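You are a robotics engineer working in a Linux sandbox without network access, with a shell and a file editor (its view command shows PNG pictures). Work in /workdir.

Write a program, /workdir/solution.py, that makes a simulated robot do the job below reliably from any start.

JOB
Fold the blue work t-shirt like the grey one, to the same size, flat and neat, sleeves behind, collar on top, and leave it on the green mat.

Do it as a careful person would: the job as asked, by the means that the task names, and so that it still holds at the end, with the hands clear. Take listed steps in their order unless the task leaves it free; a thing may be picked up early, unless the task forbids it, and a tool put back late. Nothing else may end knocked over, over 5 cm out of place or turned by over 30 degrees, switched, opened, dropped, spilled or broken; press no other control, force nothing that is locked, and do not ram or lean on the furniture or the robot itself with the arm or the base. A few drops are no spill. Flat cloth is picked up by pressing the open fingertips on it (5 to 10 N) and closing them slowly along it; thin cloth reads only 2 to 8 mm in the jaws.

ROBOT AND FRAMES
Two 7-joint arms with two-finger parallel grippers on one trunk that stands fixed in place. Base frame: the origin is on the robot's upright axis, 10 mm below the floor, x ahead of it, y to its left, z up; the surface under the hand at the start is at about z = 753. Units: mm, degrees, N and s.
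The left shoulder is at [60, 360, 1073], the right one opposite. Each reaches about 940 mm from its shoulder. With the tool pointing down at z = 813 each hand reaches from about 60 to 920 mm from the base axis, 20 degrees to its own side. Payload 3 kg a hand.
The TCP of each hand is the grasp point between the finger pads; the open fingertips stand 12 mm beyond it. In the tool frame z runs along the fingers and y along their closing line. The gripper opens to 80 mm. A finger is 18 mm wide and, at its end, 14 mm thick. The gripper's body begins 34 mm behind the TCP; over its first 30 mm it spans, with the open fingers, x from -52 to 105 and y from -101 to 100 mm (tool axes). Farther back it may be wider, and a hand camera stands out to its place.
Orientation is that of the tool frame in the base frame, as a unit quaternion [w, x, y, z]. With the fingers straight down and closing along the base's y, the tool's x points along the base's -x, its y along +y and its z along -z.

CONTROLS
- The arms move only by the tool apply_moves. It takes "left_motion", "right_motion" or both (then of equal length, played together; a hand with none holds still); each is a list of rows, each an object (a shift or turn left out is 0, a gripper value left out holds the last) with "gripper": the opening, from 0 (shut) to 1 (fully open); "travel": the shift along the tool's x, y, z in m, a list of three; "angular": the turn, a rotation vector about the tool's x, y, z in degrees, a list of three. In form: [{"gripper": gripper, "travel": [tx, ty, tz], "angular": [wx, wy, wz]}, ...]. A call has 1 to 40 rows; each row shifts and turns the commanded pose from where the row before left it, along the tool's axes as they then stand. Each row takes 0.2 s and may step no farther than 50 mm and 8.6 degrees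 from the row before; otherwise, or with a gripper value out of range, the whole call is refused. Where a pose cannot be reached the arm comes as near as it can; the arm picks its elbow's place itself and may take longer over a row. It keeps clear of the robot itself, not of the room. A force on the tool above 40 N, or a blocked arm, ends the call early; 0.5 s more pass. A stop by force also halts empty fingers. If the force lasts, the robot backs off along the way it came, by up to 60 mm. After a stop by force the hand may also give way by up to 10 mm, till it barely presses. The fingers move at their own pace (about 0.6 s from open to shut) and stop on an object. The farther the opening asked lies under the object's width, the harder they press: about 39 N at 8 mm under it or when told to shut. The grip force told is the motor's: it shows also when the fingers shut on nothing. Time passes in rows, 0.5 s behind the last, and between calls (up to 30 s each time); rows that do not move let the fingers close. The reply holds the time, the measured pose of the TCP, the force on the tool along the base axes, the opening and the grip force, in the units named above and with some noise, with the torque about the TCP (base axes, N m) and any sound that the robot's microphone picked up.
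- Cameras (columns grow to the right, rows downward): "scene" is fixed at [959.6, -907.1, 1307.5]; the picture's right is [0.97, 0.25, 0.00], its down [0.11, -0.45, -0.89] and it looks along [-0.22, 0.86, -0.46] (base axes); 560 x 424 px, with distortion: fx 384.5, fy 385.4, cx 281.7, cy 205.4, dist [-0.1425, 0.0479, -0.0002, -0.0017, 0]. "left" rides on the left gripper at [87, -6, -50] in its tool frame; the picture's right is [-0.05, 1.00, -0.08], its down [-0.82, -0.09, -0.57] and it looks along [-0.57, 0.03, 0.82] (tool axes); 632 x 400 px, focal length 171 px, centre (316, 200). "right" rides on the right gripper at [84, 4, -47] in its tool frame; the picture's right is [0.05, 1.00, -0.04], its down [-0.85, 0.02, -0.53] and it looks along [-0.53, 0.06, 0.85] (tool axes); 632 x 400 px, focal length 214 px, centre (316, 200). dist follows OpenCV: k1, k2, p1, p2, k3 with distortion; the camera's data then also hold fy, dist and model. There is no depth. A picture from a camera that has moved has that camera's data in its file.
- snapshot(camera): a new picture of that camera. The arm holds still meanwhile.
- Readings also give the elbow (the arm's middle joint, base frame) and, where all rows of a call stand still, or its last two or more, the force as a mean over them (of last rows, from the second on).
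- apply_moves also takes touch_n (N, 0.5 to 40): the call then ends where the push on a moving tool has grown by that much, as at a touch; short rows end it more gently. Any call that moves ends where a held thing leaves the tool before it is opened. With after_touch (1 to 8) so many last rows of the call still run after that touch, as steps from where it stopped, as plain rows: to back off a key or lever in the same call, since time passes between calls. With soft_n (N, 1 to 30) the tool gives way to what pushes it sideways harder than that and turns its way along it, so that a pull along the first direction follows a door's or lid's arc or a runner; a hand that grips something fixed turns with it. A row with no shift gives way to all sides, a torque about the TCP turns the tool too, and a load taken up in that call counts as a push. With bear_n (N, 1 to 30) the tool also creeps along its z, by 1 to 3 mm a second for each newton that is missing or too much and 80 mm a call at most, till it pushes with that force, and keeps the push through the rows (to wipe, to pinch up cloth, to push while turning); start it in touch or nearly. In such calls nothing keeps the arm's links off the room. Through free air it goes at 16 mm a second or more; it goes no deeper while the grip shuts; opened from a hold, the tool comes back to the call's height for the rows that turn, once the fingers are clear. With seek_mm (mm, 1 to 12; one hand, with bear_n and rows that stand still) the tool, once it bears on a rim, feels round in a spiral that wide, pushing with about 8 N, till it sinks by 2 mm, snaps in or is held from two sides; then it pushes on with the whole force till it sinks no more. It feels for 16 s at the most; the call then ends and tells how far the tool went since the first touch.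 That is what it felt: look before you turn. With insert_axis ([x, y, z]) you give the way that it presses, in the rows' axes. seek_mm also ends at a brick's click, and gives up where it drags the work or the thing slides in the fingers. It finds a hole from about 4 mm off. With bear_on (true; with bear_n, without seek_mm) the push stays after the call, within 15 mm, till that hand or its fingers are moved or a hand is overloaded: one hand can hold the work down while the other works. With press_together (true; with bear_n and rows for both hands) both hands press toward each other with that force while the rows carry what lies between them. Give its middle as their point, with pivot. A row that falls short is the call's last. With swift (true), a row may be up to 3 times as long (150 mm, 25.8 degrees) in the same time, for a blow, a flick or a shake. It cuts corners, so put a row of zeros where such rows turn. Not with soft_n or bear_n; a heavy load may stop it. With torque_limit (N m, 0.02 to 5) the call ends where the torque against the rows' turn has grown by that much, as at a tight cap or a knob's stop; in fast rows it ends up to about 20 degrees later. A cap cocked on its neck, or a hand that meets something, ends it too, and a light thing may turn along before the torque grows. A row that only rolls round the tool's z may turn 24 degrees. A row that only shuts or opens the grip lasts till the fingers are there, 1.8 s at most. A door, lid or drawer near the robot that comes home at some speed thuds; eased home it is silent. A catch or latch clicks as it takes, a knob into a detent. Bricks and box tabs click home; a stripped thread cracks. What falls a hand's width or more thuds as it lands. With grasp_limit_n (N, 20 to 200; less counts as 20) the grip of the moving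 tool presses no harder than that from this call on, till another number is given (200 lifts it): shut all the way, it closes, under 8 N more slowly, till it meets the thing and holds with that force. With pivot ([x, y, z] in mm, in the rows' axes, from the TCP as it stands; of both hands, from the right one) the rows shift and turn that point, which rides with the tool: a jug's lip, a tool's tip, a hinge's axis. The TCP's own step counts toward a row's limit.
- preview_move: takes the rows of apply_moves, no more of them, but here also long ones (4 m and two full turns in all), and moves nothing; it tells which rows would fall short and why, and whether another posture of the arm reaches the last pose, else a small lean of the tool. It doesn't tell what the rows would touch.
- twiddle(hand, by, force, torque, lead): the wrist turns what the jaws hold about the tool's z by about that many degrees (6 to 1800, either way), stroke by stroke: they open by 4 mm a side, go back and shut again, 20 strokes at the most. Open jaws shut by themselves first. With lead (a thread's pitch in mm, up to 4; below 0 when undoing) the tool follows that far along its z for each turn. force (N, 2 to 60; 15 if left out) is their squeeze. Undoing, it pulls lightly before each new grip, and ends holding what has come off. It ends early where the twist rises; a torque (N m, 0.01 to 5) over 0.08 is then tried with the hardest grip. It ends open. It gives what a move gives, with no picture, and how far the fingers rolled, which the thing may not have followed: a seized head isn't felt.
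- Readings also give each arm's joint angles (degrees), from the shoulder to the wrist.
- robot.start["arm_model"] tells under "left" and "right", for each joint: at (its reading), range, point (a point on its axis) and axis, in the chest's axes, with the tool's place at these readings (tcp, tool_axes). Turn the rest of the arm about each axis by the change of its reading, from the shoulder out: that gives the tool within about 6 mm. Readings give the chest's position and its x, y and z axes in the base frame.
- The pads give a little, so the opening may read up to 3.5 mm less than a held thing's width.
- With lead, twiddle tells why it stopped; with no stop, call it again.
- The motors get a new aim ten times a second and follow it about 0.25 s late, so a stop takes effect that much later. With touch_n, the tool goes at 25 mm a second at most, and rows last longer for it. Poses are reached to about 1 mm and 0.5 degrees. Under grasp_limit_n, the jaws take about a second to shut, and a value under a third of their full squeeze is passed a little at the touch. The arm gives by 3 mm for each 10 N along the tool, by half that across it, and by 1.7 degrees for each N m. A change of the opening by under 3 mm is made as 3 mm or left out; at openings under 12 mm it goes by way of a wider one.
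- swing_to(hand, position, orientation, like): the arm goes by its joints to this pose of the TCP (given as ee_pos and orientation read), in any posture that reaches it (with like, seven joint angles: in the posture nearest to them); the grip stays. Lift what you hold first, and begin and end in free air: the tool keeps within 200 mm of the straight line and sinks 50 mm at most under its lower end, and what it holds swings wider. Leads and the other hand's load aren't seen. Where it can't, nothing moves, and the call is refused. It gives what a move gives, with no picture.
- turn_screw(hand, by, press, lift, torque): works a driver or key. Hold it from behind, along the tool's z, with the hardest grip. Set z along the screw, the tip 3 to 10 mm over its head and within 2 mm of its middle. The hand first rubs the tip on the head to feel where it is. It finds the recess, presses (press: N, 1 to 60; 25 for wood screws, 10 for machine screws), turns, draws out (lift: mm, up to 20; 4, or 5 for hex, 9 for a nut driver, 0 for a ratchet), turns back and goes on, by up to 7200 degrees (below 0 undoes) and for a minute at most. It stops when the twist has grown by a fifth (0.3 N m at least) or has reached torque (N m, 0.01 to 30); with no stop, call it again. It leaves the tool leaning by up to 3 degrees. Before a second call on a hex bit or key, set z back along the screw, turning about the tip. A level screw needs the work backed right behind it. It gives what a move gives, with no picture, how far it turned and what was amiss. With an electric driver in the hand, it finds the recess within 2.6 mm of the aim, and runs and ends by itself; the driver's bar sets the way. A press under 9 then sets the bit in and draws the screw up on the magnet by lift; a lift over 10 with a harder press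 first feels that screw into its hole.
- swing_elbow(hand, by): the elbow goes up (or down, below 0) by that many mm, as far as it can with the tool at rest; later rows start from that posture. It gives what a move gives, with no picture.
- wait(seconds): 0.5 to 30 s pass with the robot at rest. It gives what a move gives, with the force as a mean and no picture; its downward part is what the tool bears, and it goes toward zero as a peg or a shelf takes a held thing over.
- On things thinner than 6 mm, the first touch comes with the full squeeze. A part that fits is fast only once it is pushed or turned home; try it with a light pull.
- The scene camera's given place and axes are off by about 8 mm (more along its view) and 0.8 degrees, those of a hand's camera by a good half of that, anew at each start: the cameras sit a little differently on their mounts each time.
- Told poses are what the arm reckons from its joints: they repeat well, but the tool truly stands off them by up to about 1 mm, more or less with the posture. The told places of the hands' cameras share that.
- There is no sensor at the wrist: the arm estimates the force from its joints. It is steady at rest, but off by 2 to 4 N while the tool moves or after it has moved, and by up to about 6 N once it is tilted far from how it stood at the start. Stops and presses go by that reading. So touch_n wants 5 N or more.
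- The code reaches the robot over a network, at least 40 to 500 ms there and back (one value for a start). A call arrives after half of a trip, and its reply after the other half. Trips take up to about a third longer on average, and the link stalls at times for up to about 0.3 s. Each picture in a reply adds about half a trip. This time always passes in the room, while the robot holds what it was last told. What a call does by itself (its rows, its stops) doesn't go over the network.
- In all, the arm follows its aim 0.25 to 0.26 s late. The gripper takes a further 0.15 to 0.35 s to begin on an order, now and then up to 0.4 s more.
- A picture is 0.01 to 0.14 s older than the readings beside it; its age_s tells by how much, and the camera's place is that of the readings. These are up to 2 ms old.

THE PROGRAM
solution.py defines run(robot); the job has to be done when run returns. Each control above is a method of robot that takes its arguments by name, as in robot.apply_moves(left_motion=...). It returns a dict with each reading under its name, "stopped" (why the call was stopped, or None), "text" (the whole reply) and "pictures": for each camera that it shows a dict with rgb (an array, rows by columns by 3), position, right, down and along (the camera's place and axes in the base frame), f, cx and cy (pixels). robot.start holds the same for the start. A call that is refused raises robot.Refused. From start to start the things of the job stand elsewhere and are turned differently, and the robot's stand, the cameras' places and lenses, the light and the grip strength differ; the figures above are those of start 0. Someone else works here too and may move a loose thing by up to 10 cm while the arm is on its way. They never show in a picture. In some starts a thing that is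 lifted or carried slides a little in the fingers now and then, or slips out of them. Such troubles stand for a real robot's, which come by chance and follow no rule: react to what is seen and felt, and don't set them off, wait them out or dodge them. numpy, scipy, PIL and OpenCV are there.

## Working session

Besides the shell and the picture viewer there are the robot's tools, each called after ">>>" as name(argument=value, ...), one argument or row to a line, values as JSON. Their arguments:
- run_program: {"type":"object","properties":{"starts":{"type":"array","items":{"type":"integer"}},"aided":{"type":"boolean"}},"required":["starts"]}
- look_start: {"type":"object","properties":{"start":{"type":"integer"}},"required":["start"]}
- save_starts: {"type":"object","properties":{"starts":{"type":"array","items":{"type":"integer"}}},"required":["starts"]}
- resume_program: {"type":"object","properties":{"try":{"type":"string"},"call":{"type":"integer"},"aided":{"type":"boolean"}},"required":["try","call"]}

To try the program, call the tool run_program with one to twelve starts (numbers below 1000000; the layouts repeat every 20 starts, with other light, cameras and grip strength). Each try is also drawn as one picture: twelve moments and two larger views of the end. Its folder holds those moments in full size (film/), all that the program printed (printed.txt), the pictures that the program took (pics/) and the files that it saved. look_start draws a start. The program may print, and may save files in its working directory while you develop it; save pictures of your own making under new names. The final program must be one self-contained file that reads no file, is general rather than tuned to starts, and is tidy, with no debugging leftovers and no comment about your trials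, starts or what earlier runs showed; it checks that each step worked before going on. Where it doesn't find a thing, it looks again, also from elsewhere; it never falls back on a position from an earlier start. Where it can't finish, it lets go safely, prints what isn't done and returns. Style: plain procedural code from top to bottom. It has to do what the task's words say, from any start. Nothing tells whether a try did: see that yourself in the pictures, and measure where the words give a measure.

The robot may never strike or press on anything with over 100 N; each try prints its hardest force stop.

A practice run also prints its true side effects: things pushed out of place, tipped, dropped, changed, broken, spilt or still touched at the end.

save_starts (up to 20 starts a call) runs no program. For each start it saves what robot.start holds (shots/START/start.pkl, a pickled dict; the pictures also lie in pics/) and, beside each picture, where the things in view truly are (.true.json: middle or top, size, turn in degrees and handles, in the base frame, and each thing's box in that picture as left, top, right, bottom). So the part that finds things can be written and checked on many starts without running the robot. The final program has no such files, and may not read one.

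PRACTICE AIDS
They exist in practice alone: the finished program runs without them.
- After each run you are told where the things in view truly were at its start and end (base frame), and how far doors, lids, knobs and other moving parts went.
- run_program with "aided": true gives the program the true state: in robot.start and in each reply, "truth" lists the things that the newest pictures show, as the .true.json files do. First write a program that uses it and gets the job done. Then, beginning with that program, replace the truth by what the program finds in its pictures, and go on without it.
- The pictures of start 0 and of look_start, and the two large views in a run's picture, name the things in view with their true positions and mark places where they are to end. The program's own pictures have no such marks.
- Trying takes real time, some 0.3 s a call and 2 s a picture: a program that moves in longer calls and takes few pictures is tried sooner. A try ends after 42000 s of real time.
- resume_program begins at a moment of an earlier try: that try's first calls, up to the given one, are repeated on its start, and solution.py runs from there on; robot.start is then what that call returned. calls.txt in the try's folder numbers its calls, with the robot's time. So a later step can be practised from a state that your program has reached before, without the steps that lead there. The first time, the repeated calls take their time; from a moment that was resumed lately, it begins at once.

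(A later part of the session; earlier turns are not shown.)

View /workdir/pics/t.png

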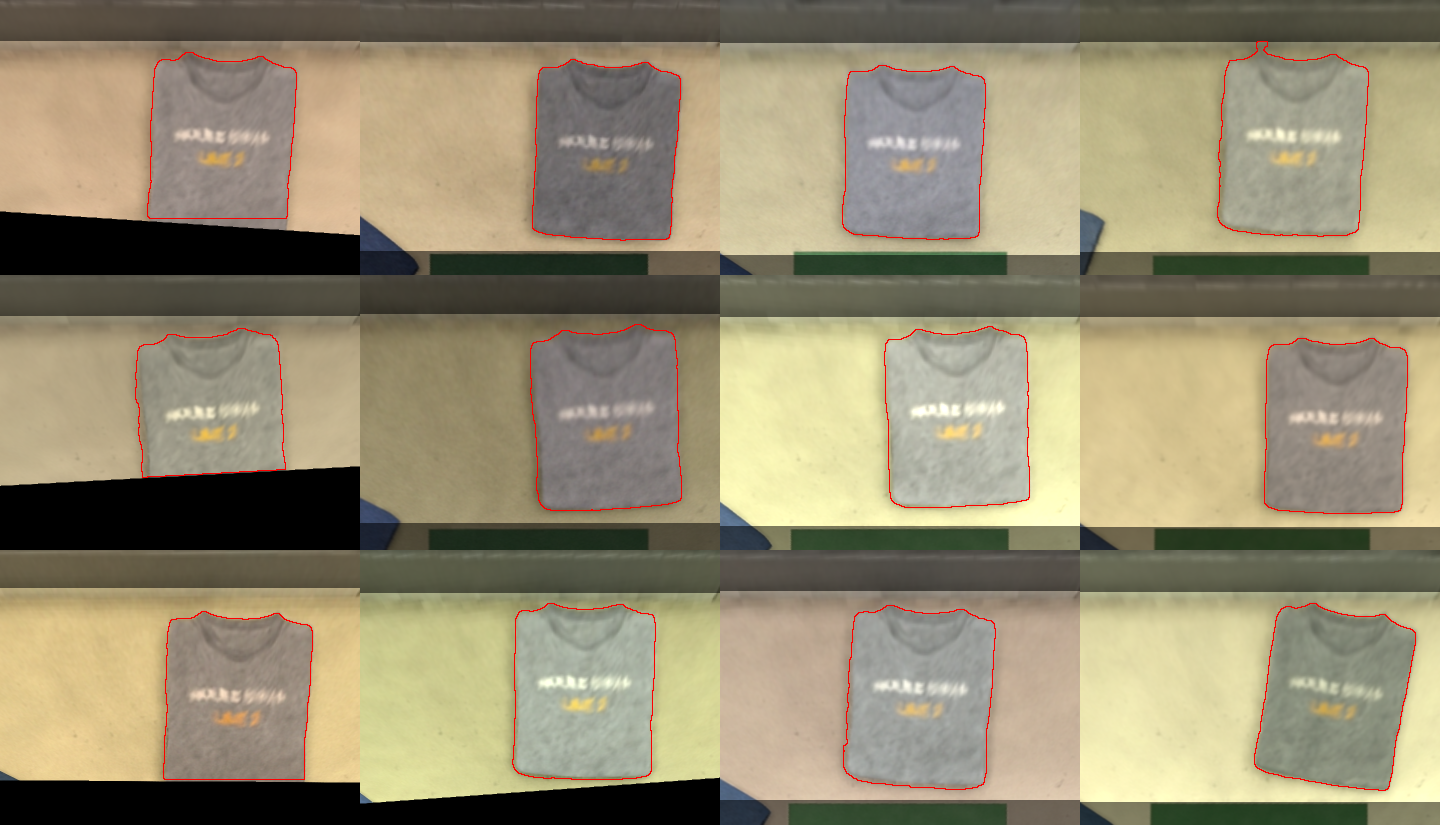

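```bash
cd /workdir; cat dev/sol.py
```

```text
"""Fold the blue t-shirt like the grey one and leave it on the green mat.

The shirt stays face up. For each fold both hands pinch the ends of the fold
line and lift it until the part to be hidden hangs free; laid down again in a
sweep, that part ends underneath.

All planning is in the table frame, in mm and degrees: u from the table's front
edge inward, v to the left, z up from the table top. A hand's waypoint is
(u, v, z, yaw, pitch, roll); values left out are 0.
"""
from types import SimpleNamespace

import cv2
import numpy as np
from scipy import ndimage
from scipy.optimize import least_squares
from scipy.spatial.transform import Rotation

HANDS = ("left", "right")
SHOULDERS = {"left": (60, 360, 1073), "right": (60, -360, 1073)}
FINGERS_DOWN = Rotation.from_matrix(np.diag([-1.0, 1.0, -1.0]))
WRIST_BACK, WRIST_SIDE, WRIST_REACH = 207, 88, 695
UPRIGHT_REACH = 765
EASY_POSTURE = (10, 0, 95, 0, 85)
FINGERTIP = 12
ROUGH_TABLE_Z = 745
MAT_THICKNESS = 3

PINCH_OPENING, PINCH_FORCE = 60, 7
ONE_LAYER, TWO_LAYERS, THREE_LAYERS = 2.2, 3.8, 5.6
HOVER = 100

CELL = 2.0
MAP_CORNER = np.array([-300.0, -800.0])
MAP = np.stack(np.meshgrid(np.arange(-300, 1100, CELL), np.arange(-800, 1100, CELL), indexing="ij"), -1)

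# Half the upper outline of a t-shirt, from the neck to the armpit: (down, outward).
HALF_OUTLINE = np.array([(3, 0), (-2, 45), (-19, 77), (-2, 93), (39, 208), (151, 375), (283, 293), (263, 245)], float)
SHIRT_LENGTH = 660
FOLD_ROLL = 23    # a side fold settles this far outside the line that was pinched
HEM_TAPER = -2    # each side fold lies this much farther in at the hem, to stay hidden
EDGE_INSET = 24   # a pinch lies this far from the cloth's edge
EASE = 20         # the hands come this much nearer before they let go, or the cloth snaps back
CORNER = (20, 31, 52, 30)
TENSION = 6
DRAW = 30
HALF = (45, 9, 12, 3, 35)


def unit(heading):
    return np.array([np.cos(np.radians(heading)), np.sin(np.radians(heading))])


def heading_of(vector):
    return np.degrees(np.arctan2(vector[1], vector[0]))


def length(vector):
    return np.linalg.norm(vector, axis=-1)


def turned(points, angle):
    return np.asarray(points) @ np.array([unit(angle), unit(angle + 90)])


def wrapped(angle):
    return (angle + 180) % 360 - 180


# ---------------------------------------------------------------- moving

def to_table(job, point):
    return job.turn.inv().apply(np.asarray(point, float) - job.origin)


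def shoulder(job, hand):
    return to_table(job, SHOULDERS[hand])


def measured_pose(job, hand):
    orientation = Rotation.from_quat(np.roll(job.reading[hand + "_orientation"], -1))
    return to_table(job, job.reading[hand + "_ee_pos"]), job.turn.inv() * orientation


def force(job, hand):
    return job.turn.inv().apply(job.reading[hand + "_wrist_force"])


def opening(job, hand):
    return job.reading[hand + "_width"]


def squeeze(job, hand):
    return job.reading[hand + "_finger_force"]


def thickness(job, hand):
    """How thick the cloth in the jaws would be without their squeeze."""
    return opening(job, hand) + 0.025 * squeeze(job, hand)


def waypoint(values):
    return np.pad(np.asarray(values, float), (0, 6 - len(values)))


def arm_stretch(away, fingers):
    """The distance from shoulder to wrist, for a TCP that far away and each of these finger directions."""
    wrist = away - WRIST_BACK * fingers
    along = (wrist * fingers).sum(1)
    return np.hypot(along, np.sqrt(length(wrist) ** 2 - along ** 2) - WRIST_SIDE)


def pose_of(job, hand, point):
    """The tool's pose at a waypoint; it leans outward where the arm is short, inward near the shoulder."""
    position, (yaw, pitch, roll) = point[:3], point[3:]
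    upright = Rotation.from_euler("ZXY", [yaw, roll, -pitch], degrees=True) * FINGERS_DOWN
    away = position - shoulder(job, hand)
    axis = np.append(unit(heading_of(away) - 90), 0)
    inward = np.interp(length(away[:2]), [220, 320], [25, 0]) * np.interp(position[2], [100, 300], [1, 0])
    leans = Rotation.from_rotvec(np.outer(np.arange(-inward, 75, 0.5), axis), degrees=True)
    stretch = arm_stretch(away, leans.apply(upright.apply([0, 0, 1])))
    return position, leans[int(np.argmin(np.maximum(stretch, WRIST_REACH)))] * upright


def pinch_pitch(job, hand, point, yaw, wanted=0, most=22):
    """The pitch nearest to the wanted one with which the hand gets both fingertips on the table there, or None."""
    pitches = np.array(sorted(range(-most, most + 1), key=lambda pitch: abs(pitch - wanted)))
    fingers = np.column_stack([np.outer(unit(pitches)[1], unit(yaw)), -unit(pitches)[0]])
    fits = arm_stretch(np.append(point, FINGERTIP) - shoulder(job, hand), fingers) < WRIST_REACH - 10
    return pitches[fits][0] if fits.any() else None


def row_between(start, end):
    back = start[1].inv()
    return {"travel": (back.apply(end[0] - start[0]) / 1000).tolist(),
            "angular": (back * end[1]).as_rotvec(degrees=True).tolist()}


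def rows_needed(start, end, step):
    return max(length(end[0] - start[0]) / step, np.degrees((start[1].inv() * end[1]).magnitude()) / 8)


def fine_path(job, ways, step):
    """Cuts the hands' waypoints into steps of about one row each."""
    path, last = [], {hand: job.at[hand] for hand in ways}
    for points in zip(*ways.values()):
        goal = dict(zip(ways, map(waypoint, points)))
        count = max(max(rows_needed(pose_of(job, hand, last[hand]), pose_of(job, hand, goal[hand]), step),
                        abs(goal[hand][3] - last[hand][3]) / 8) for hand in ways)
        for part in np.linspace(0, 1, int(count) + 2)[1:]:
            path.append({hand: last[hand] + (goal[hand] - last[hand]) * part for hand in ways})
        last = goal
    return path


def rows_along(job, path):
    """Rows from the measured poses along the path, and for each row the step it belongs to."""
    last = {hand: measured_pose(job, hand) for hand in path[0]}
    rows, steps = {hand: [] for hand in last}, []
    for index, points in enumerate(path):
        goal = {hand: pose_of(job, hand, points[hand]) for hand in last}
        count = int(max(rows_needed(last[hand], goal[hand], 46) for hand in last) / 1.06) + 1
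        for hand, (position, rotation) in last.items():
            swing = (rotation.inv() * goal[hand][1]).as_rotvec()
            poses = [(position + (goal[hand][0] - position) * part, rotation * Rotation.from_rotvec(swing * part))
                     for part in np.linspace(0, 1, count + 1)]
            rows[hand] += [row_between(a, b) for a, b in zip(poses, poses[1:])]
        steps += [index] * count
        last = goal
    return rows, steps


def play(job, rows, **options):
    job.reading = job.robot.apply_moves(**{hand + "_motion": rows[hand] for hand in rows}, **options)


def move(job, ways, step=45, grip=None):
    """Takes the hands through their waypoints together, going on after an early end of a call."""
    path, setbacks = fine_path(job, ways, step), 0
    while path:
        rows, steps = rows_along(job, path)
        if grip is not None:
            for hand in ways:
                rows[hand][0]["gripper"] = grip / 80
        play(job, {hand: rows[hand][:40] for hand in ways})
        here = {hand: measured_pose(job, hand) for hand in ways}
        misses = [max(rows_needed(here[hand], pose_of(job, hand, points[hand]), 12) for hand in ways)
                  for points in path[:steps[:40][-1] + 1]]
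        arrived = misses[-1] < 1 + setbacks / 2
        done = len(misses) - 1 if arrived else int(np.argmin(misses))
        job.at.update(path[done])
        path = path[done + 1:] if arrived else path[done + 1:] or path[-1:]
        check_grips(job)
        setbacks += not arrived
        if setbacks > 5:
            raise RuntimeError("an arm cannot follow its path")


def shift(job, offsets, **options):
    move(job, {hand: [job.at[hand] + waypoint(offset)] for hand, offset in offsets.items()}, **options)


def unwind(job, hand):
    """Swings a raised, empty arm back into an easy posture if its shoulder has wound round."""
    joints, position = job.reading[hand + "_joint angles"], list(job.reading[hand + "_ee_pos"])
    outward = float(heading_of(np.subtract(position, SHOULDERS[hand])))
    if abs(joints[0] - outward) > 60:
        try:
            job.reading = job.robot.swing_to(hand=hand, position=position, like=[outward, *EASY_POSTURE, joints[6]],
                                             orientation=list(job.reading[hand + "_orientation"]))
        except job.robot.Refused:
            print("the %s arm stays in its posture" % hand)


def check_grips(job):
    for hand in job.holding:
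        if opening(job, hand) < 1.0:
            raise RuntimeError("the cloth slipped from the %s hand" % hand)


def pinch(job, hands, height, width, push):
    """Presses the hovering hands on the cloth and shuts them along it."""
    move(job, {hand: [(*job.at[hand][:2], surface(job, job.at[hand][:2]) + z, *job.at[hand][3:])
                      for z in (height + 10, height)] for hand in hands}, grip=width)
    for _ in range(3):
        play(job, {hand: [{"gripper": width / 80}] * 3 for hand in hands}, bear_n=push)
        if all(force(job, hand)[2] > push - 3 for hand in hands):
            break
    stages = [*np.linspace(width, 18, 4)[1:], 0]
    for _ in range(4):
        play(job, {hand: [{"gripper": stage / 80} for stage in stages] for hand in hands}, bear_n=push, grasp_limit_n=100)
        widest = max(opening(job, hand) for hand in hands)
        if not job.reading["stopped"] and widest < 14:
            break
        stages = [stage for stage in stages if stage < widest - 4] or [0]
    play(job, {hand: [{"travel": [0, 0, -0.002]}] * 3 + [{}] * 2 for hand in hands})


def take(job, least, height=18, width=PINCH_OPENING, push=PINCH_FORCE, inward=5):
    """Pinches until each hand holds its `least` mm of cloth: each new try wider, harder and farther from the edge."""
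    hands = list(least)
    for attempt in range(4):
        if attempt:
            play(job, {hand: [{"gripper": width / 80}] for hand in hands})
            shift(job, {hand: (*inward * unit(job.at[hand][3]), 10) for hand in hands})
        pinch(job, hands, height, min(width + 8 * attempt, 80), push + 1.5 * attempt)
        hands = [hand for hand in hands if thickness(job, hand) < least[hand] or squeeze(job, hand) < 5.5]
        if not hands:
            break
    job.holding |= set(least)
    check_grips(job)


def release(job, hands, width=36, brush=()):
    """Opens the hands and lifts them, after a stroke that lays the pinched cloth flat."""
    job.holding -= set(hands)
    play(job, {hand: [{"gripper": width / 80}] for hand in hands})
    move(job, {hand: [job.at[hand] + waypoint(brush) + waypoint((0, 0, z)) for z in (0, 70)] for hand in hands}, step=25)


def tension(job):
    line = job.at["left"][:3] - job.at["right"][:3]
    return (force(job, "right") - force(job, "left")) @ line / length(line) / 2


def part_hands(job, distance):
    along = unit(heading_of(job.at["left"] - job.at["right"]))
    shift(job, {"left": along * distance / 2, "right": -along * distance / 2})


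def tighten(job):
    """Parts the hands until the slack cloth between them is taut; returns their distance."""
    wanted = min(tension(job) + TENSION, *(squeeze(job, hand) for hand in HANDS))
    for most in (40, 24, 16, 10):
        if tension(job) < wanted - 0.8:
            part_hands(job, min(most, (wanted - tension(job)) * max(most / 6, 4)))
    return length(job.at["left"][:3] - job.at["right"][:3])


# ---------------------------------------------------------------- seeing

def top_view(job, hand, height):
    """A new picture of a hand's camera, mapped on the level plane at that height: log colours, and what it covers."""
    camera = job.robot.snapshot(camera=hand)["pictures"][hand]
    eye = to_table(job, camera["position"])
    rays = (np.dstack([MAP, np.full(MAP.shape[:2], height)]) - eye).astype("f4")
    axes = job.turn.inv().apply([camera["right"], camera["down"], camera["along"]])
    x, y, depth = np.moveaxis(rays @ axes.T.astype("f4"), -1, 0)
    scale = camera["f"] / np.maximum(depth, 1)
    columns, lines = (camera["cx"] + x * scale).astype("f4"), (camera["cy"] + y * scale).astype("f4")
    picture = np.log(cv2.GaussianBlur(np.asarray(camera["rgb"], "f4"), (0, 0), 0.6) + 6)
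    colours = cv2.remap(picture, columns, lines, cv2.INTER_LINEAR)
    seen = (depth > 1) & (columns > 1) & (lines > 1) & (columns < picture.shape[1] - 2) & (lines < picture.shape[0] - 2)
    position, rotation = measured_pose(job, hand)
    past_fingers = np.cross(rotation.apply([0, 1, 0]), position + rotation.apply([13, 0, 15]) - eye)
    return colours, seen & (rays @ past_fingers > 0)


def blueness(colours):
    return colours @ np.float32([-1, -1, 2])


def largest_patch(mask, grain=3):
    labels, count = ndimage.label(cv2.morphologyEx(mask.astype("u1"), cv2.MORPH_OPEN, np.ones((grain, grain))))
    if not count:
        return np.zeros_like(mask)
    return ndimage.binary_fill_holes(labels == 1 + np.argmax(np.bincount(labels.ravel())[1:]))


def area(mask):
    return mask.sum() * CELL ** 2


def outline_of(mask):
    contours, _ = cv2.findContours(mask.astype("u1"), cv2.RETR_EXTERNAL, cv2.CHAIN_APPROX_NONE)
    return max(contours, key=len)[:, 0, ::-1] * CELL + MAP_CORNER


def box_of(mask):
    """The smallest rectangle round a patch: middle, heading within 45 degrees of u, (depth, width), share filled."""
    middle, size, heading = cv2.minAreaRect(outline_of(mask).astype("f4"))
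    quarters = round(heading / 90)
    size = np.array(size[::-1] if quarters % 2 else size) + CELL
    return SimpleNamespace(middle=np.array(middle), heading=heading - 90 * quarters, size=size,
                           fill=area(mask) / size.prod())


def surface(job, point):
    return MAT_THICKNESS * all(abs(turned(point - job.mat.middle, -job.mat.heading)) < job.mat.size / 2 + 30)


def find_mat(job, size=None):
    """The green mat's rectangle and the view it was found in; once its size is known it may be partly covered."""
    for place in ((520, -250), (560, -380), (480, -130)):
        above = to_table(job, (*place, 1300))
        move(job, {"right": [(*above, 0, -15)]}, grip=80)
        colours, seen = top_view(job, "right", MAT_THICKNESS)
        seen &= length(MAP - above[:2]) < 560
        green = colours @ np.float32([-1.4, 2, -0.6])
        patch = largest_patch(seen & (green > np.percentile(green[seen], 93) - 0.28))
        if area(patch) > 60000:
            box = box_of(patch)
            if box.fill > 0.92 if size is None else abs(box.size - size).max() < 15:
                return box, colours, seen
    raise RuntimeError("the green mat was not found")


def find_table(job):
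    """Sets the table frame: heading from the mat, height by touching it, front edge from the picture."""
    move(job, {"left": [(560, 400, 550, 0, -12)], "right": [(520, -250, 550, 0, -15)]})
< truncated lines 352-484 >
...abs(best.fun) < 8)
    return shirt


def hem_corner(mask, shirt):
    """The hem's corner on the left, and the directions from it along the hem and along the side seam."""
    outline = outline_of(mask)
    ahead, left = turned(outline - shirt.neck, -shirt.heading).T
    index = np.argmax(np.where(ahead < -330 * shirt.scale, left + 0.25 * ahead, -np.inf))
    middles, sides = [], []
    for way in (1, -1):
        points = np.take(outline, index + way * np.arange(7, 35), axis=0, mode="wrap")
        middles.append(points.mean(0))
        sides.append(unit(heading_of(points[14:].mean(0) - points[:14].mean(0))))
    corner = middles[0] + sides[0] * np.linalg.lstsq(np.transpose(sides), middles[1] - middles[0], rcond=0.2)[0][0]
    seam, hem = sorted(sides, key=lambda side: side @ unit(shirt.heading))
    return corner, hem, seam


def edge_point(mask, point, heading, band=14):
    """Where the patch ends when followed from the point along the heading."""
    ahead, aside = turned(MAP[mask] - point, -heading).T
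    ends = [ahead[abs(aside - offset) <= CELL].max(initial=-np.inf) for offset in np.linspace(-band, band, 7)]
    if not np.isfinite(np.median(ends)):
        raise RuntimeError("the shirt does not lie as it should")
    return point + np.median(ends) * unit(heading)


def long_edge(mask, side):
    """The far (side 1) or near (-1) edge of a shirt that lies along the table, as u over v."""
    columns = np.flatnonzero(mask.any(0))[35:-25]
    u = side * np.where(mask[:, columns], side * MAP[:, columns, 0], -np.inf).max(0)
    v = MAP[0, columns, 1]
    return np.poly1d(least_squares(lambda line: np.polyval(line, v) - u, np.polyfit(v, u, 1), loss="soft_l1", f_scale=4).x)


# ---------------------------------------------------------------- the folds' paths

def lane_middle(job):
    """Where along the table the shirt's middle lies while it is folded: before the robot, beside the mat."""
    return max(10 - 6 * job.turn.as_rotvec(degrees=True)[2], job.mat.middle[1] + job.mat.size[1] / 2 + 55)


def taut_pair(origin, heading, span, collar_way, hem_way, hem_yaw=-90):
    """Waypoints for hands `span` apart on both sides of the origin; the ways give (ahead of it, z) for each end."""
    ways = {"left": [], "right": []}
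    for (ahead, z), (hem_ahead, hem_z) in zip(collar_way, hem_way):
        aside = np.sqrt(span ** 2 - (hem_ahead - ahead) ** 2 - (hem_z - z) ** 2) / 2
        ways["right"].append((*(origin + turned((ahead, -aside), heading)), z, heading + 90))
        ways["left"].append((*(origin + turned((hem_ahead, aside), heading)), hem_z, heading + hem_yaw))
    return ways


def close_pair(points, half_span):
    """Waypoints for hands that face each other; a point is (u, v, z, heading from right to left, pitches, left roll)."""
    ways = {"left": [], "right": []}
    for u, v, z, heading, pitches, roll in points:
        ways["left"].append((*((u, v) + half_span * unit(heading)), z, heading - 180, pitches[0], roll))
        ways["right"].append((*((u, v) - half_span * unit(heading)), z, heading, pitches[1]))
    return ways


def splay_for(job, far_pinch, heading):
    """The pitches of the left and right hand that keep the wrists apart when they pinch close together."""
    splay = np.clip(21 - 0.7 * (heading + job.turn.as_rotvec(degrees=True)[2]), 19, 28)
    splay += np.interp(length(far_pinch - shoulder(job, "left")[:2]), [680, 760], [0, 6])
    left = pinch_pitch(job, "left", far_pinch, heading - 180, 0.4 * splay)
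    if left is None:
        raise RuntimeError("the shirt lies out of reach")
    return left, splay - left


def halving_path(job, middle, heading, half_span, splay, drop):
    """From the pinch on the strip up, round and down on the mat, with the collar trailing at the back."""
    u, v = middle
    too_far = np.interp(length(job.mat.middle - shoulder(job, "left")[:2]), [780, 900], [0, 40])
    front, side = job.mat.middle + (28 - drop / 2, too_far)
    back = front + drop - 5
    hung, laid = np.add(splay, HALF[2]), np.add(splay, HALF[3])
    lift = [(u, v, 32, heading, splay, 0), (u, v - 30, 140, heading, hung, 15), (u, v - 90, 260, heading + 8, hung, 35),
            (u, v - 130, drop - 15, heading + 22, hung, 42), (u, (v + side - 130) / 2, drop + 35, 50, hung, 30),
            (back, side, drop + 35, 90, hung, 20)]
    lay = [(back, side, drop, 90, hung, 20), (front + 175, side, 195, 90, hung, 0), (front, side, 36, 90, laid, 0)]
    return close_pair(lift, half_span), close_pair(lay, half_span)


# ---------------------------------------------------------------- the steps

def measure_model(job):
    job.width, job.length = sorted(find_model(job).size)


def fold_line(job):
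    """How far from the shirt's middle the shoulders are pinched."""
    return job.width / 2 - FOLD_ROLL


def shoulder_pinch(job, shirt):
    left = fold_line(job) / shirt.scale
    return on_shirt(shirt, np.interp(left, *HALF_OUTLINE[3:6].T[::-1]) + EDGE_INSET, left)


def plan_drag(job, mask, shirt):
    """The hand and its pinch on the right sleeve, where to pull, and how far the shirt will turn as it trails."""
    grasp = on_shirt(shirt, 205, -288)
    for hand in ("right", "left"):
        away = grasp - shoulder(job, hand)[:2]
        yaw = shirt.heading - 30 if length(away) < UPRIGHT_REACH - 5 else heading_of(away)
        pitch = pinch_pitch(job, hand, grasp, yaw)
        if pitch is not None:
            break
    else:
        raise RuntimeError("the shirt lies out of reach")
    cloth = MAP[mask][::40]
    lead = heading_of(grasp - cloth.mean(0))
    goals = np.mgrid[40:400:20, job.mat.middle[1] - 260:grasp[1]:20].reshape(2, -1).T
    plans = []
    for goal in goals[abs(length(goals - shoulder(job, hand)[:2]) - 520) < 220]:
        bend = np.radians(wrapped(lead - heading_of(goal - grasp)))
        turn = np.degrees(2 * np.arctan(np.tan(bend / 2) * np.exp(-length(goal - grasp) / 400)) - bend)
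        top = goal + turned(shoulder_pinch(job, shirt) - grasp, turn)
        distance = length(top - shoulder(job, "right")[:2])
        overhang = np.mean((goal + turned(cloth - grasp, turn))[:, 0] < 0)
        cost = max(distance - 785, 0) + 0.4 * max(distance - 745, 0) + 4000 * overhang ** 2 + 0.15 * length(goal - grasp)
        plans.append((cost + 0.04 * (shirt.heading + turn + 20) ** 2, turn, goal))
    return hand, (*grasp, yaw, pitch), *min(plans, key=lambda plan: plan[0])[1:]


def drag(job, mask, shirt):
    """Slides the shirt toward the middle, where both hands reach it; returns how far."""
    hand, grasp, turn, goal = plan_drag(job, mask, shirt)
    if not hover(job, {hand: grasp}, mask):
        return 0
    take(job, {hand: ONE_LAYER})
    yaw = grasp[2] + turn
    move(job, {hand: [job.at[hand] + waypoint((0, 0, 16)), (*goal, 35, yaw), (*goal, 24, yaw)]}, step=35)
    release(job, [hand], 45)
    return goal - grasp[:2]


def side_pinches(job, mask, shirt):
    """The hem's left corner for the left hand, the left shoulder for the right; None if that is out of reach."""
    top = shoulder_pinch(job, shirt)
    pitch = pinch_pitch(job, "right", top, shirt.heading + 180)
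    if pitch is None:
        return None
    corner, hem, seam = hem_corner(mask, shirt)
    yaw = wrapped(heading_of(seam) + 90) + CORNER[3]
    return {"left": (*(corner + CORNER[0] * hem + CORNER[1] * seam), yaw), "right": (*top, shirt.heading + 180, pitch)}


def take_left_side(job):
    """Ends with the left shoulder in the right hand and the hem's left corner in the left hand."""
    middle = np.array([300, 400])
    for _ in range(7):
        mask = look(job, {"left": (300, max(middle[1], 260), 0), "right": (300, -220, 0)})
        shirt = fit_shirt(mask, job.scale)
        middle = MAP[mask].mean(0)
        if shirt.match < 0.5:
            continue
        job.scale = shirt.scale
        pinches = side_pinches(job, mask, shirt)
        if pinches is None:
            middle += drag(job, mask, shirt)
        elif hover(job, pinches, mask):
            return take(job, {"left": TWO_LAYERS, "right": ONE_LAYER}, width=CORNER[2])
    raise RuntimeError("the shirt's shoulder and hem could not be taken")


def nominal_span(job):
    return (SHIRT_LENGTH - 14) * job.scale - 2 * EDGE_INSET


def spread(job):
    """Hangs the shirt from its left side and draws it flat over the table's edge; the right hand keeps its hold."""
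    left, right = (job.at[hand] for hand in HANDS)
    collar, hem = lane_middle(job) + np.array([-0.5, 0.5]) * (nominal_span(job) - 20)
    move(job, {"left": [(*left[:2], 80, left[3]), (120, hem, 380, -130), (-20, hem, 600, -205)],
               "right": [(*right[:2], 60, right[3]), (200, collar + 75, 300, 115), (-20, collar, 520, 90)]}, step=35)
    span = tighten(job)
    move(job, taut_pair((0, lane_middle(job)), 0, span, [(-20, 400), (345, 40), (380, 26)],
                        [(-20, 480), (375, 100), (475, 24)], -200), step=35)
    part_hands(job, -EASE)
    release(job, ["left"], 45, brush=(25, 55, -3))


def fold_far_side(job):
    for _ in range(3):
        mask = look(job, {"left": (280, lane_middle(job) + 220, -90)})
        outline = outline_of(mask)
        middle = np.mean([outline[np.argmax(outline @ (way, 1))] for way in (1, -1)], axis=0)
        point = edge_point(mask, middle + (fold_line(job) - HEM_TAPER, 0), 90) - (0, EDGE_INSET)
        if hover(job, {"left": (*point, -92)}, mask):
            break
    else:
        raise RuntimeError("the hem was not found")
    take(job, {"left": TWO_LAYERS})
    origin = (0, lane_middle(job))
    slack = min(job.at["left"][1] - job.at["right"][1] + 8, nominal_span(job))
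    move(job, taut_pair(origin, 0, slack, [(360, 60), (100, 300)], [(340, 60), (100, 260)]), step=35)
    span = tighten(job)
    move(job, taut_pair(origin, 0, span, [(115, 255), (260, 120), (370, 45), (435, 26)],
                        [(115, 205), (260, 85), (370, 45), (435 - HEM_TAPER, 24)]), step=35)
    part_hands(job, -EASE)
    release(job, HANDS)


def look_at_lane(job, height):
    return look(job, {"left": (260, lane_middle(job) + 150, -90), "right": (260, lane_middle(job) - 210, 90)}, height)


def fold_near_side(job):
    width = 2 * fold_line(job) - 6
    hem_width = width - 2 * HEM_TAPER
    for _ in range(3):
        mask = look_at_lane(job, 6)
        far = long_edge(mask, 1)
        heading = -np.degrees(np.arctan(far[1]))
        on_edge = np.array([far(lane_middle(job)), lane_middle(job)])
        top = edge_point(mask, on_edge - width * unit(heading), heading - 90) + EDGE_INSET * unit(heading + 90)
        hem = edge_point(mask, on_edge - hem_width * unit(heading), heading + 90) - EDGE_INSET * unit(heading + 90)
        if hover(job, {"left": (*hem, heading - 90), "right": (*top, heading + 90)}, mask):
            break
    else:
        raise RuntimeError("the shirt's near side was not found")
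    take(job, {"left": TWO_LAYERS, "right": ONE_LAYER})
    origin = (job.at["left"][:2] + job.at["right"][:2] + (width + hem_width) * unit(heading)) / 2
    span = length(job.at["left"][:2] - job.at["right"][:2]) + 8
    move(job, taut_pair(origin, heading, span, [(12 - width, 60), (-140, 190), (-40, width - 5)],
                        [(12 - hem_width, 55), (-130, 160), (-35, hem_width - 20)]), step=35)
    span = tighten(job)
    move(job, taut_pair(origin, heading, span, [(-45, width - 28), (-175, 112), (-width - DRAW / 3, 48), (-width - DRAW + 8, 26)],
                        [(-40, 150), (-145, 80), (-hem_width - DRAW / 3, 44), (-hem_width - DRAW, 24)]), step=35)
    part_hands(job, -EASE)
    release(job, HANDS)


def fold_in_half(job):
    job.mat = find_mat(job, job.mat.size)[0]
    drop = job.length + 6
    for _ in range(3):
        mask = look_at_lane(job, 10)
        far, near = long_edge(mask, 1), long_edge(mask, -1)
        axis = (far + near) / 2
        heading = -np.degrees(np.arctan(axis[1]))
        middle = np.array([axis(0), 0])
        middle += (((outline_of(mask) - middle) @ unit(heading + 90)).min() + drop) * unit(heading + 90)
        half_span = max((far - near)(middle[1]) / 2 - HALF[0], 78)
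        splay = splay_for(job, middle + half_span * unit(heading), heading)
        ways = close_pair([(*middle, HOVER, heading, splay, 0)], half_span)
        move(job, {"left": [(middle[0] + 50, middle[1] + 200, 300, -130)], "right": [(middle[0] - 100, middle[1] - 200, 300, 40)]})
        if hover(job, {hand: np.delete(ways[hand][0], 2) for hand in HANDS}, mask, 10):
            break
    else:
        raise RuntimeError("the middle of the shirt was not found")
    job.at = {hand: waypoint(ways[hand][0]) for hand in HANDS}
    take(job, dict.fromkeys(HANDS, THREE_LAYERS), 21, 76, 9, 0)
    line = job.at["left"][:2] - job.at["right"][:2]
    for ways in halving_path(job, job.at["right"][:2] + line / 2, heading, length(line) / 2 + HALF[1], splay, drop):
        move(job, ways, step=HALF[4])
    release(job, HANDS, 40)
    shift(job, {"left": (80, 240, 150, 40), "right": (130, -40, 150, -40)})


def faults_of_result(job):
    """Measures the folded shirt from above and names what is not as asked."""
    move(job, {"left": [(250, lane_middle(job) + 350, 400)]})
    mask = look(job, {"right": (*(job.mat.middle + (60, 0)), 0)}, 28)
    box = box_of(mask)
    print("folded shirt: %.0f x %.0f mm, grey one: %.0f x %.0f mm" % (*box.size[::-1], job.width, job.length))
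    checks = {"is not wholly on the mat": (abs(MAP[mask] - job.mat.middle) < job.mat.size / 2 + 4).all(),
              "has not the grey one's size": (abs(box.size / (job.length, job.width) - 1) < 0.1).all(),
              "is not a neat rectangle": box.fill > 0.8}
    return [fault for fault, passed in checks.items() if not passed]


def let_go(job):
    """Lays what the hands still hold on the table and lifts them clear."""
    job.holding.clear()
    shut = [hand for hand in HANDS if opening(job, hand) < 20]
    if shut:
        u, _, z = np.min([job.at[hand][:3] for hand in shut], axis=0)
        try:
            shift(job, dict.fromkeys(shut, (max(min(z, 350) - u, 0), 0, 45 - z)), step=30)
        finally:
            release(job, shut, 50)
    shift(job, {hand: (0, 0, max(200 - job.at[hand][2], 0)) for hand in HANDS})


def start_job(robot):
    job = SimpleNamespace(robot=robot, reading=robot.start, origin=np.array([0.0, 0.0, ROUGH_TABLE_Z]),
                          turn=Rotation.identity(), at={}, holding=set(), blue={}, scale=None)
    note_places(job)
    return job


def run(robot):
    job = start_job(robot)
    steps = (find_table, measure_model, take_left_side, spread, fold_far_side, fold_near_side, fold_in_half)
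    for index, step in enumerate(steps):
        try:
            step(job)
        except (RuntimeError, robot.Refused) as trouble:
            print("stopped, as %s; not done: %s" % (trouble, ", ".join(left.__name__ for left in steps[index:])))
            return let_go(job)
    for fault in faults_of_result(job):
        print("not done: the folded shirt", fault)
```

```bash
cd /workdir; cat dev/mk.py; cat dev/ed.py; cat dev/t_model.py; cat dev/variants.txt; ls dev; ls runs | tail -30
```

```text
"""writes solution.py = sol + logging wrapper; argv[1] = optional file with a resume body"""
import sys
s=open('/workdir/dev/sol.py').read()
s+='''

# ======== dev wrapper
import pickle, time as _time, traceback
_LOG=[]; _J=[None]; _N=[0]
def _w(*a):
    with open('log.txt','a') as f: print(*a,file=f)
def _tr(r):
    job=_J[0]
    for x in r.get('truth') or []:
        if 'blue' in x['name'] and job is not None:
            T=lambda p: np.int_(np.round(to_table(job,p))).tolist()
            return 'TRUTH corners %s neck %s top %d'%([T(p) for p in x['own_corners']],T(x['neck']),x['top_z']-job.origin[2])
    return ''
class _Robot:
    def __init__(s,r): s.r=r; s.start=r.start; s.Refused=r.Refused
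    def __getattr__(s,name):
        def call(**k):
            r=getattr(s.r,name)(**k); _N[0]+=1; job=_J[0]
            if name=='snapshot': _w('  %d snap'%_N[0],k['camera'],_tr(r))
            else:
                hs=[h for h in HANDS if h+'_motion' in k or h in job.holding] or HANDS
                _w('  %d t=%.1f'%(_N[0],r.get('t',0))+(' SWING' if name=='swing_to' else ''),*['%s%s F%s w%.1f/%.0f j%s'%(h[0],np.int_(np.round(to_table(job,r[h+'_ee_pos']))).tolist(),np.int_(np.round(job.turn.inv().apply(r[h+'_wrist_force']))).tolist(),r[h+'_width'],r[h+'_finger_force'],','.join('%.0f'%x for x in r[h+'_joint angles'])) for h in hs if h+'_ee_pos' in r],
                   *[l[:200] for l in r['text'].split('\\n') if not l.startswith(('left_','right_','chest','t:','stops so')) and 'joints allow' not in l and 'as was asked' not in l])
            return r
        return call
def _state(job): return {k:v for k,v in vars(job).items() if k not in ('robot','reading')}
def _wrap(name):
    f=globals()[name]
    def g(job,*a,**k):
        _w(name,'from call',_N[0]); pickle.dump(_state(job),open('state_%03d.pkl'%_N[0],'wb'))
        out=f(job,*a,**k)
        if name in ('hover','tighten','pinch','find_model','drag'): _w(' ->',name,out,{h:job.at[h].round().tolist() for h in HANDS} if name=='hover' else '',{h:np.round(p).tolist() for h,p in a[0].items()} if name=='hover' else '')
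        return out
    globals()[name]=g
for _n in 'find_model drag take_left_side spread fold_far_side fold_near_side fold_in_half hover tighten pinch pat_flat'.split():
    if _n in globals(): _wrap(_n)
_look=look
def look(job,*a):
    m=_look(job,*a); c=np.flatnonzero(m.any(0))
    _w(' look v',*MAP[0,c[[0,-1]],1],*['%d+%d'%(MAP[m[:,j],j,0].min(),m[:,j].sum()*2) for j in np.linspace(c[0]+35,c[-1]-20,5).astype(int)]); return m
_fit=fit_shirt
def fit_shirt(*a):
    sh=_fit(*a); _w(' fit',sh.neck.round(),'%.1f %.3f %.2f'%(sh.heading,sh.scale,sh.match)); return sh
_start=start_job
def start_job(robot):
    _J[0]=_start(robot); return _J[0]
def _survey(job,c):
    _w('survey from call',_N[0]); pickle.dump((_state(job),c),open('survey_%03d.pkl'%_N[0],'wb'))
    for d in ((0,0),(-70,0),(0,-80),(70,0),(0,80)):
        move(job,{'right':[(c[0]+40+d[0],c[1]+d[1],300,0,-25)]},grip=80)
        r=job.robot.snapshot(camera='right')
    print(_tr(r)[-6:])
def _strip(job):
    c=np.array([300,lane_middle(job)-35]); _w('survey from call',_N[0]); pickle.dump((_state(job),c),open('strip_%03d.pkl'%_N[0],'wb'))
    for d in ((0,0),(-70,0),(0,-70),(60,0),(0,70)):
        move(job,{'right':[(c[0]-20+d[0],c[1]-190+d[1],300,90,-20)],'left':[(c[0]-20+d[0],c[1]+190+d[1],300,-90,-20)]},grip=80)
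        for h in HANDS: job.robot.snapshot(camera=h)
_half=fold_in_half
def fold_in_half(job):
    return _half(job)
def _pats(job):
    m=look(job,{'right':(*(job.mat.middle+(60,0)),0)},28); b=box_of(m)
    if b.fill<0.75: return
    for side in (1,-1):
        for u in (-130,-45,40,120):
            p=edge_point(m,b.middle+turned((u,0),b.heading),b.heading+90*side)-22*unit(b.heading+90*side)
            move(job,{'right':[(*p,75,90),(*p,42,90)]},grip=30)
            play(job,{'right':[{}]*3},bear_n=14)
            move(job,{'right':[(*p,75,90)]})
    faults_of_result(job); _survey(job,job.mat.middle)
_run=run
def run(robot):
    t=_time.time(); _variant(robot)
    ok=0
    try: _run(_Robot(robot)); ok=1
    except Exception: _w(traceback.format_exc()); print(traceback.format_exc()[-120:])
    job=_J[0]
    if ok:
        _survey(job,job.mat.middle); _pats(job)
    _w('%d s real'%(_time.time()-t))
'''
import pickle
s+='_STARTS=%r\n'%[[round(float(x)) for x in (*r['left_ee_pos'][:2],*r['right_ee_pos'][:2])] for r in (pickle.load(open('/workdir/shots/%d/start.pkl'%i,'rb')) for i in range(20))]
s+='''def _variant(robot):
    r=robot.start; i=int(np.argmin(length(np.array(_STARTS)-[*r['left_ee_pos'][:2],*r['right_ee_pos'][:2]])))
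    v=%s.get(i,{}) if not %r else {}
    globals().update(v); _w('variant',i,v)
'''%(open('/workdir/dev/variants.txt').read().strip(),bool(sys.argv[1:]))
if sys.argv[1:]:
    import pickle,base64
    s+='''
def _resume(robot):
    import base64
    job=SimpleNamespace(robot=robot,reading=robot.start,**pickle.loads(base64.b64decode(%r))); _J[0]=job
    return job
'''%base64.b64encode(open(sys.argv[1],'rb').read())
    s+='def _run(robot):\n    job=_resume(robot)\n'+''.join('    '+l+'\n' for l in sys.stdin.read().split('\n'))
open('/workdir/solution.py','w').write(s)
def edit(path,*pairs):
    s=open(path).read()
    for a,b in zip(pairs[::2],pairs[1::2]):
        assert s.count(a)==1,(s.count(a),a)
        s=s.replace(a,b)
    open(path,'w').write(s)
def func(path,name,new):
    import re
    s=open(path).read(); m=re.search(r'^def %s\(.*?(?=^(def |# ---)|\Z)'%name,s,re.S|re.M); assert m,name
    open(path,'w').write((s[:m.start()]+(new.strip('\n')+'\n\n\n' if new else '')+s[m.end():]).rstrip('\n')+'\n')
SOL='/workdir/dev/sol.py'
from off import *
import pickle,os
b0=sol.box_of; t0=sol.top_view; S={}
def bo(m):
    b=b0(m); S['m']=m; print(' ',b.size.round(),round(b.fill,2),end=''); return b
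def tv(*a):
    S['c'],S['s']=t0(*a); return S['c'],S['s']
sol.box_of=bo; sol.top_view=tv; P=[]
for run in sys.argv[1:]:
    f=sorted(glob.glob(run+'/pics/*right.png'))[3]
    job=SimpleNamespace(reading={},**pickle.load(open(sorted(glob.glob(run+'/state_*.pkl'))[0],'rb'))); job.robot=Fake(job); job.robot.q['right']=[f]*4
    print(run[-3:],end='')
    try: find_model(job)
    except RuntimeError as e: print(' FAIL',end='')
    print(';',end=''); v=job.mat.middle[1]//2*2
    P.append(img(S['c']-0.7*~S['s'][...,None],(400,950,v-360,v+360),S['m']))
save(P,4)
{}arm.py
col.py
ed.py
fin.py
hmap.py
kin.py
lay.py
lib0.py
lib1.py
mk.py
mkdry.py
mont.py
off.py
res.py
show.sh
sol.py
sol_034.py
stages.py
strip.py
sum.sh
t1.py
t2.py
t_fit.py
t_hover.py
t_model.py
t_wrap.py
tops.py
util.py
variants.txt
032_start28
032_start29
032_start30
032_start31
033_start13
034_start32
034_start33
034_start34
034_start35
034_start36
034_start37
034_start38
034_start39
034_start41
034_start48
034_start50
034_start51
035_start38
036_start60
036_start62
036_start63
036_start64
036_start65
036_start66
036_start67
036_start69
036_start70
036_start76
036_start78
036_start79
```

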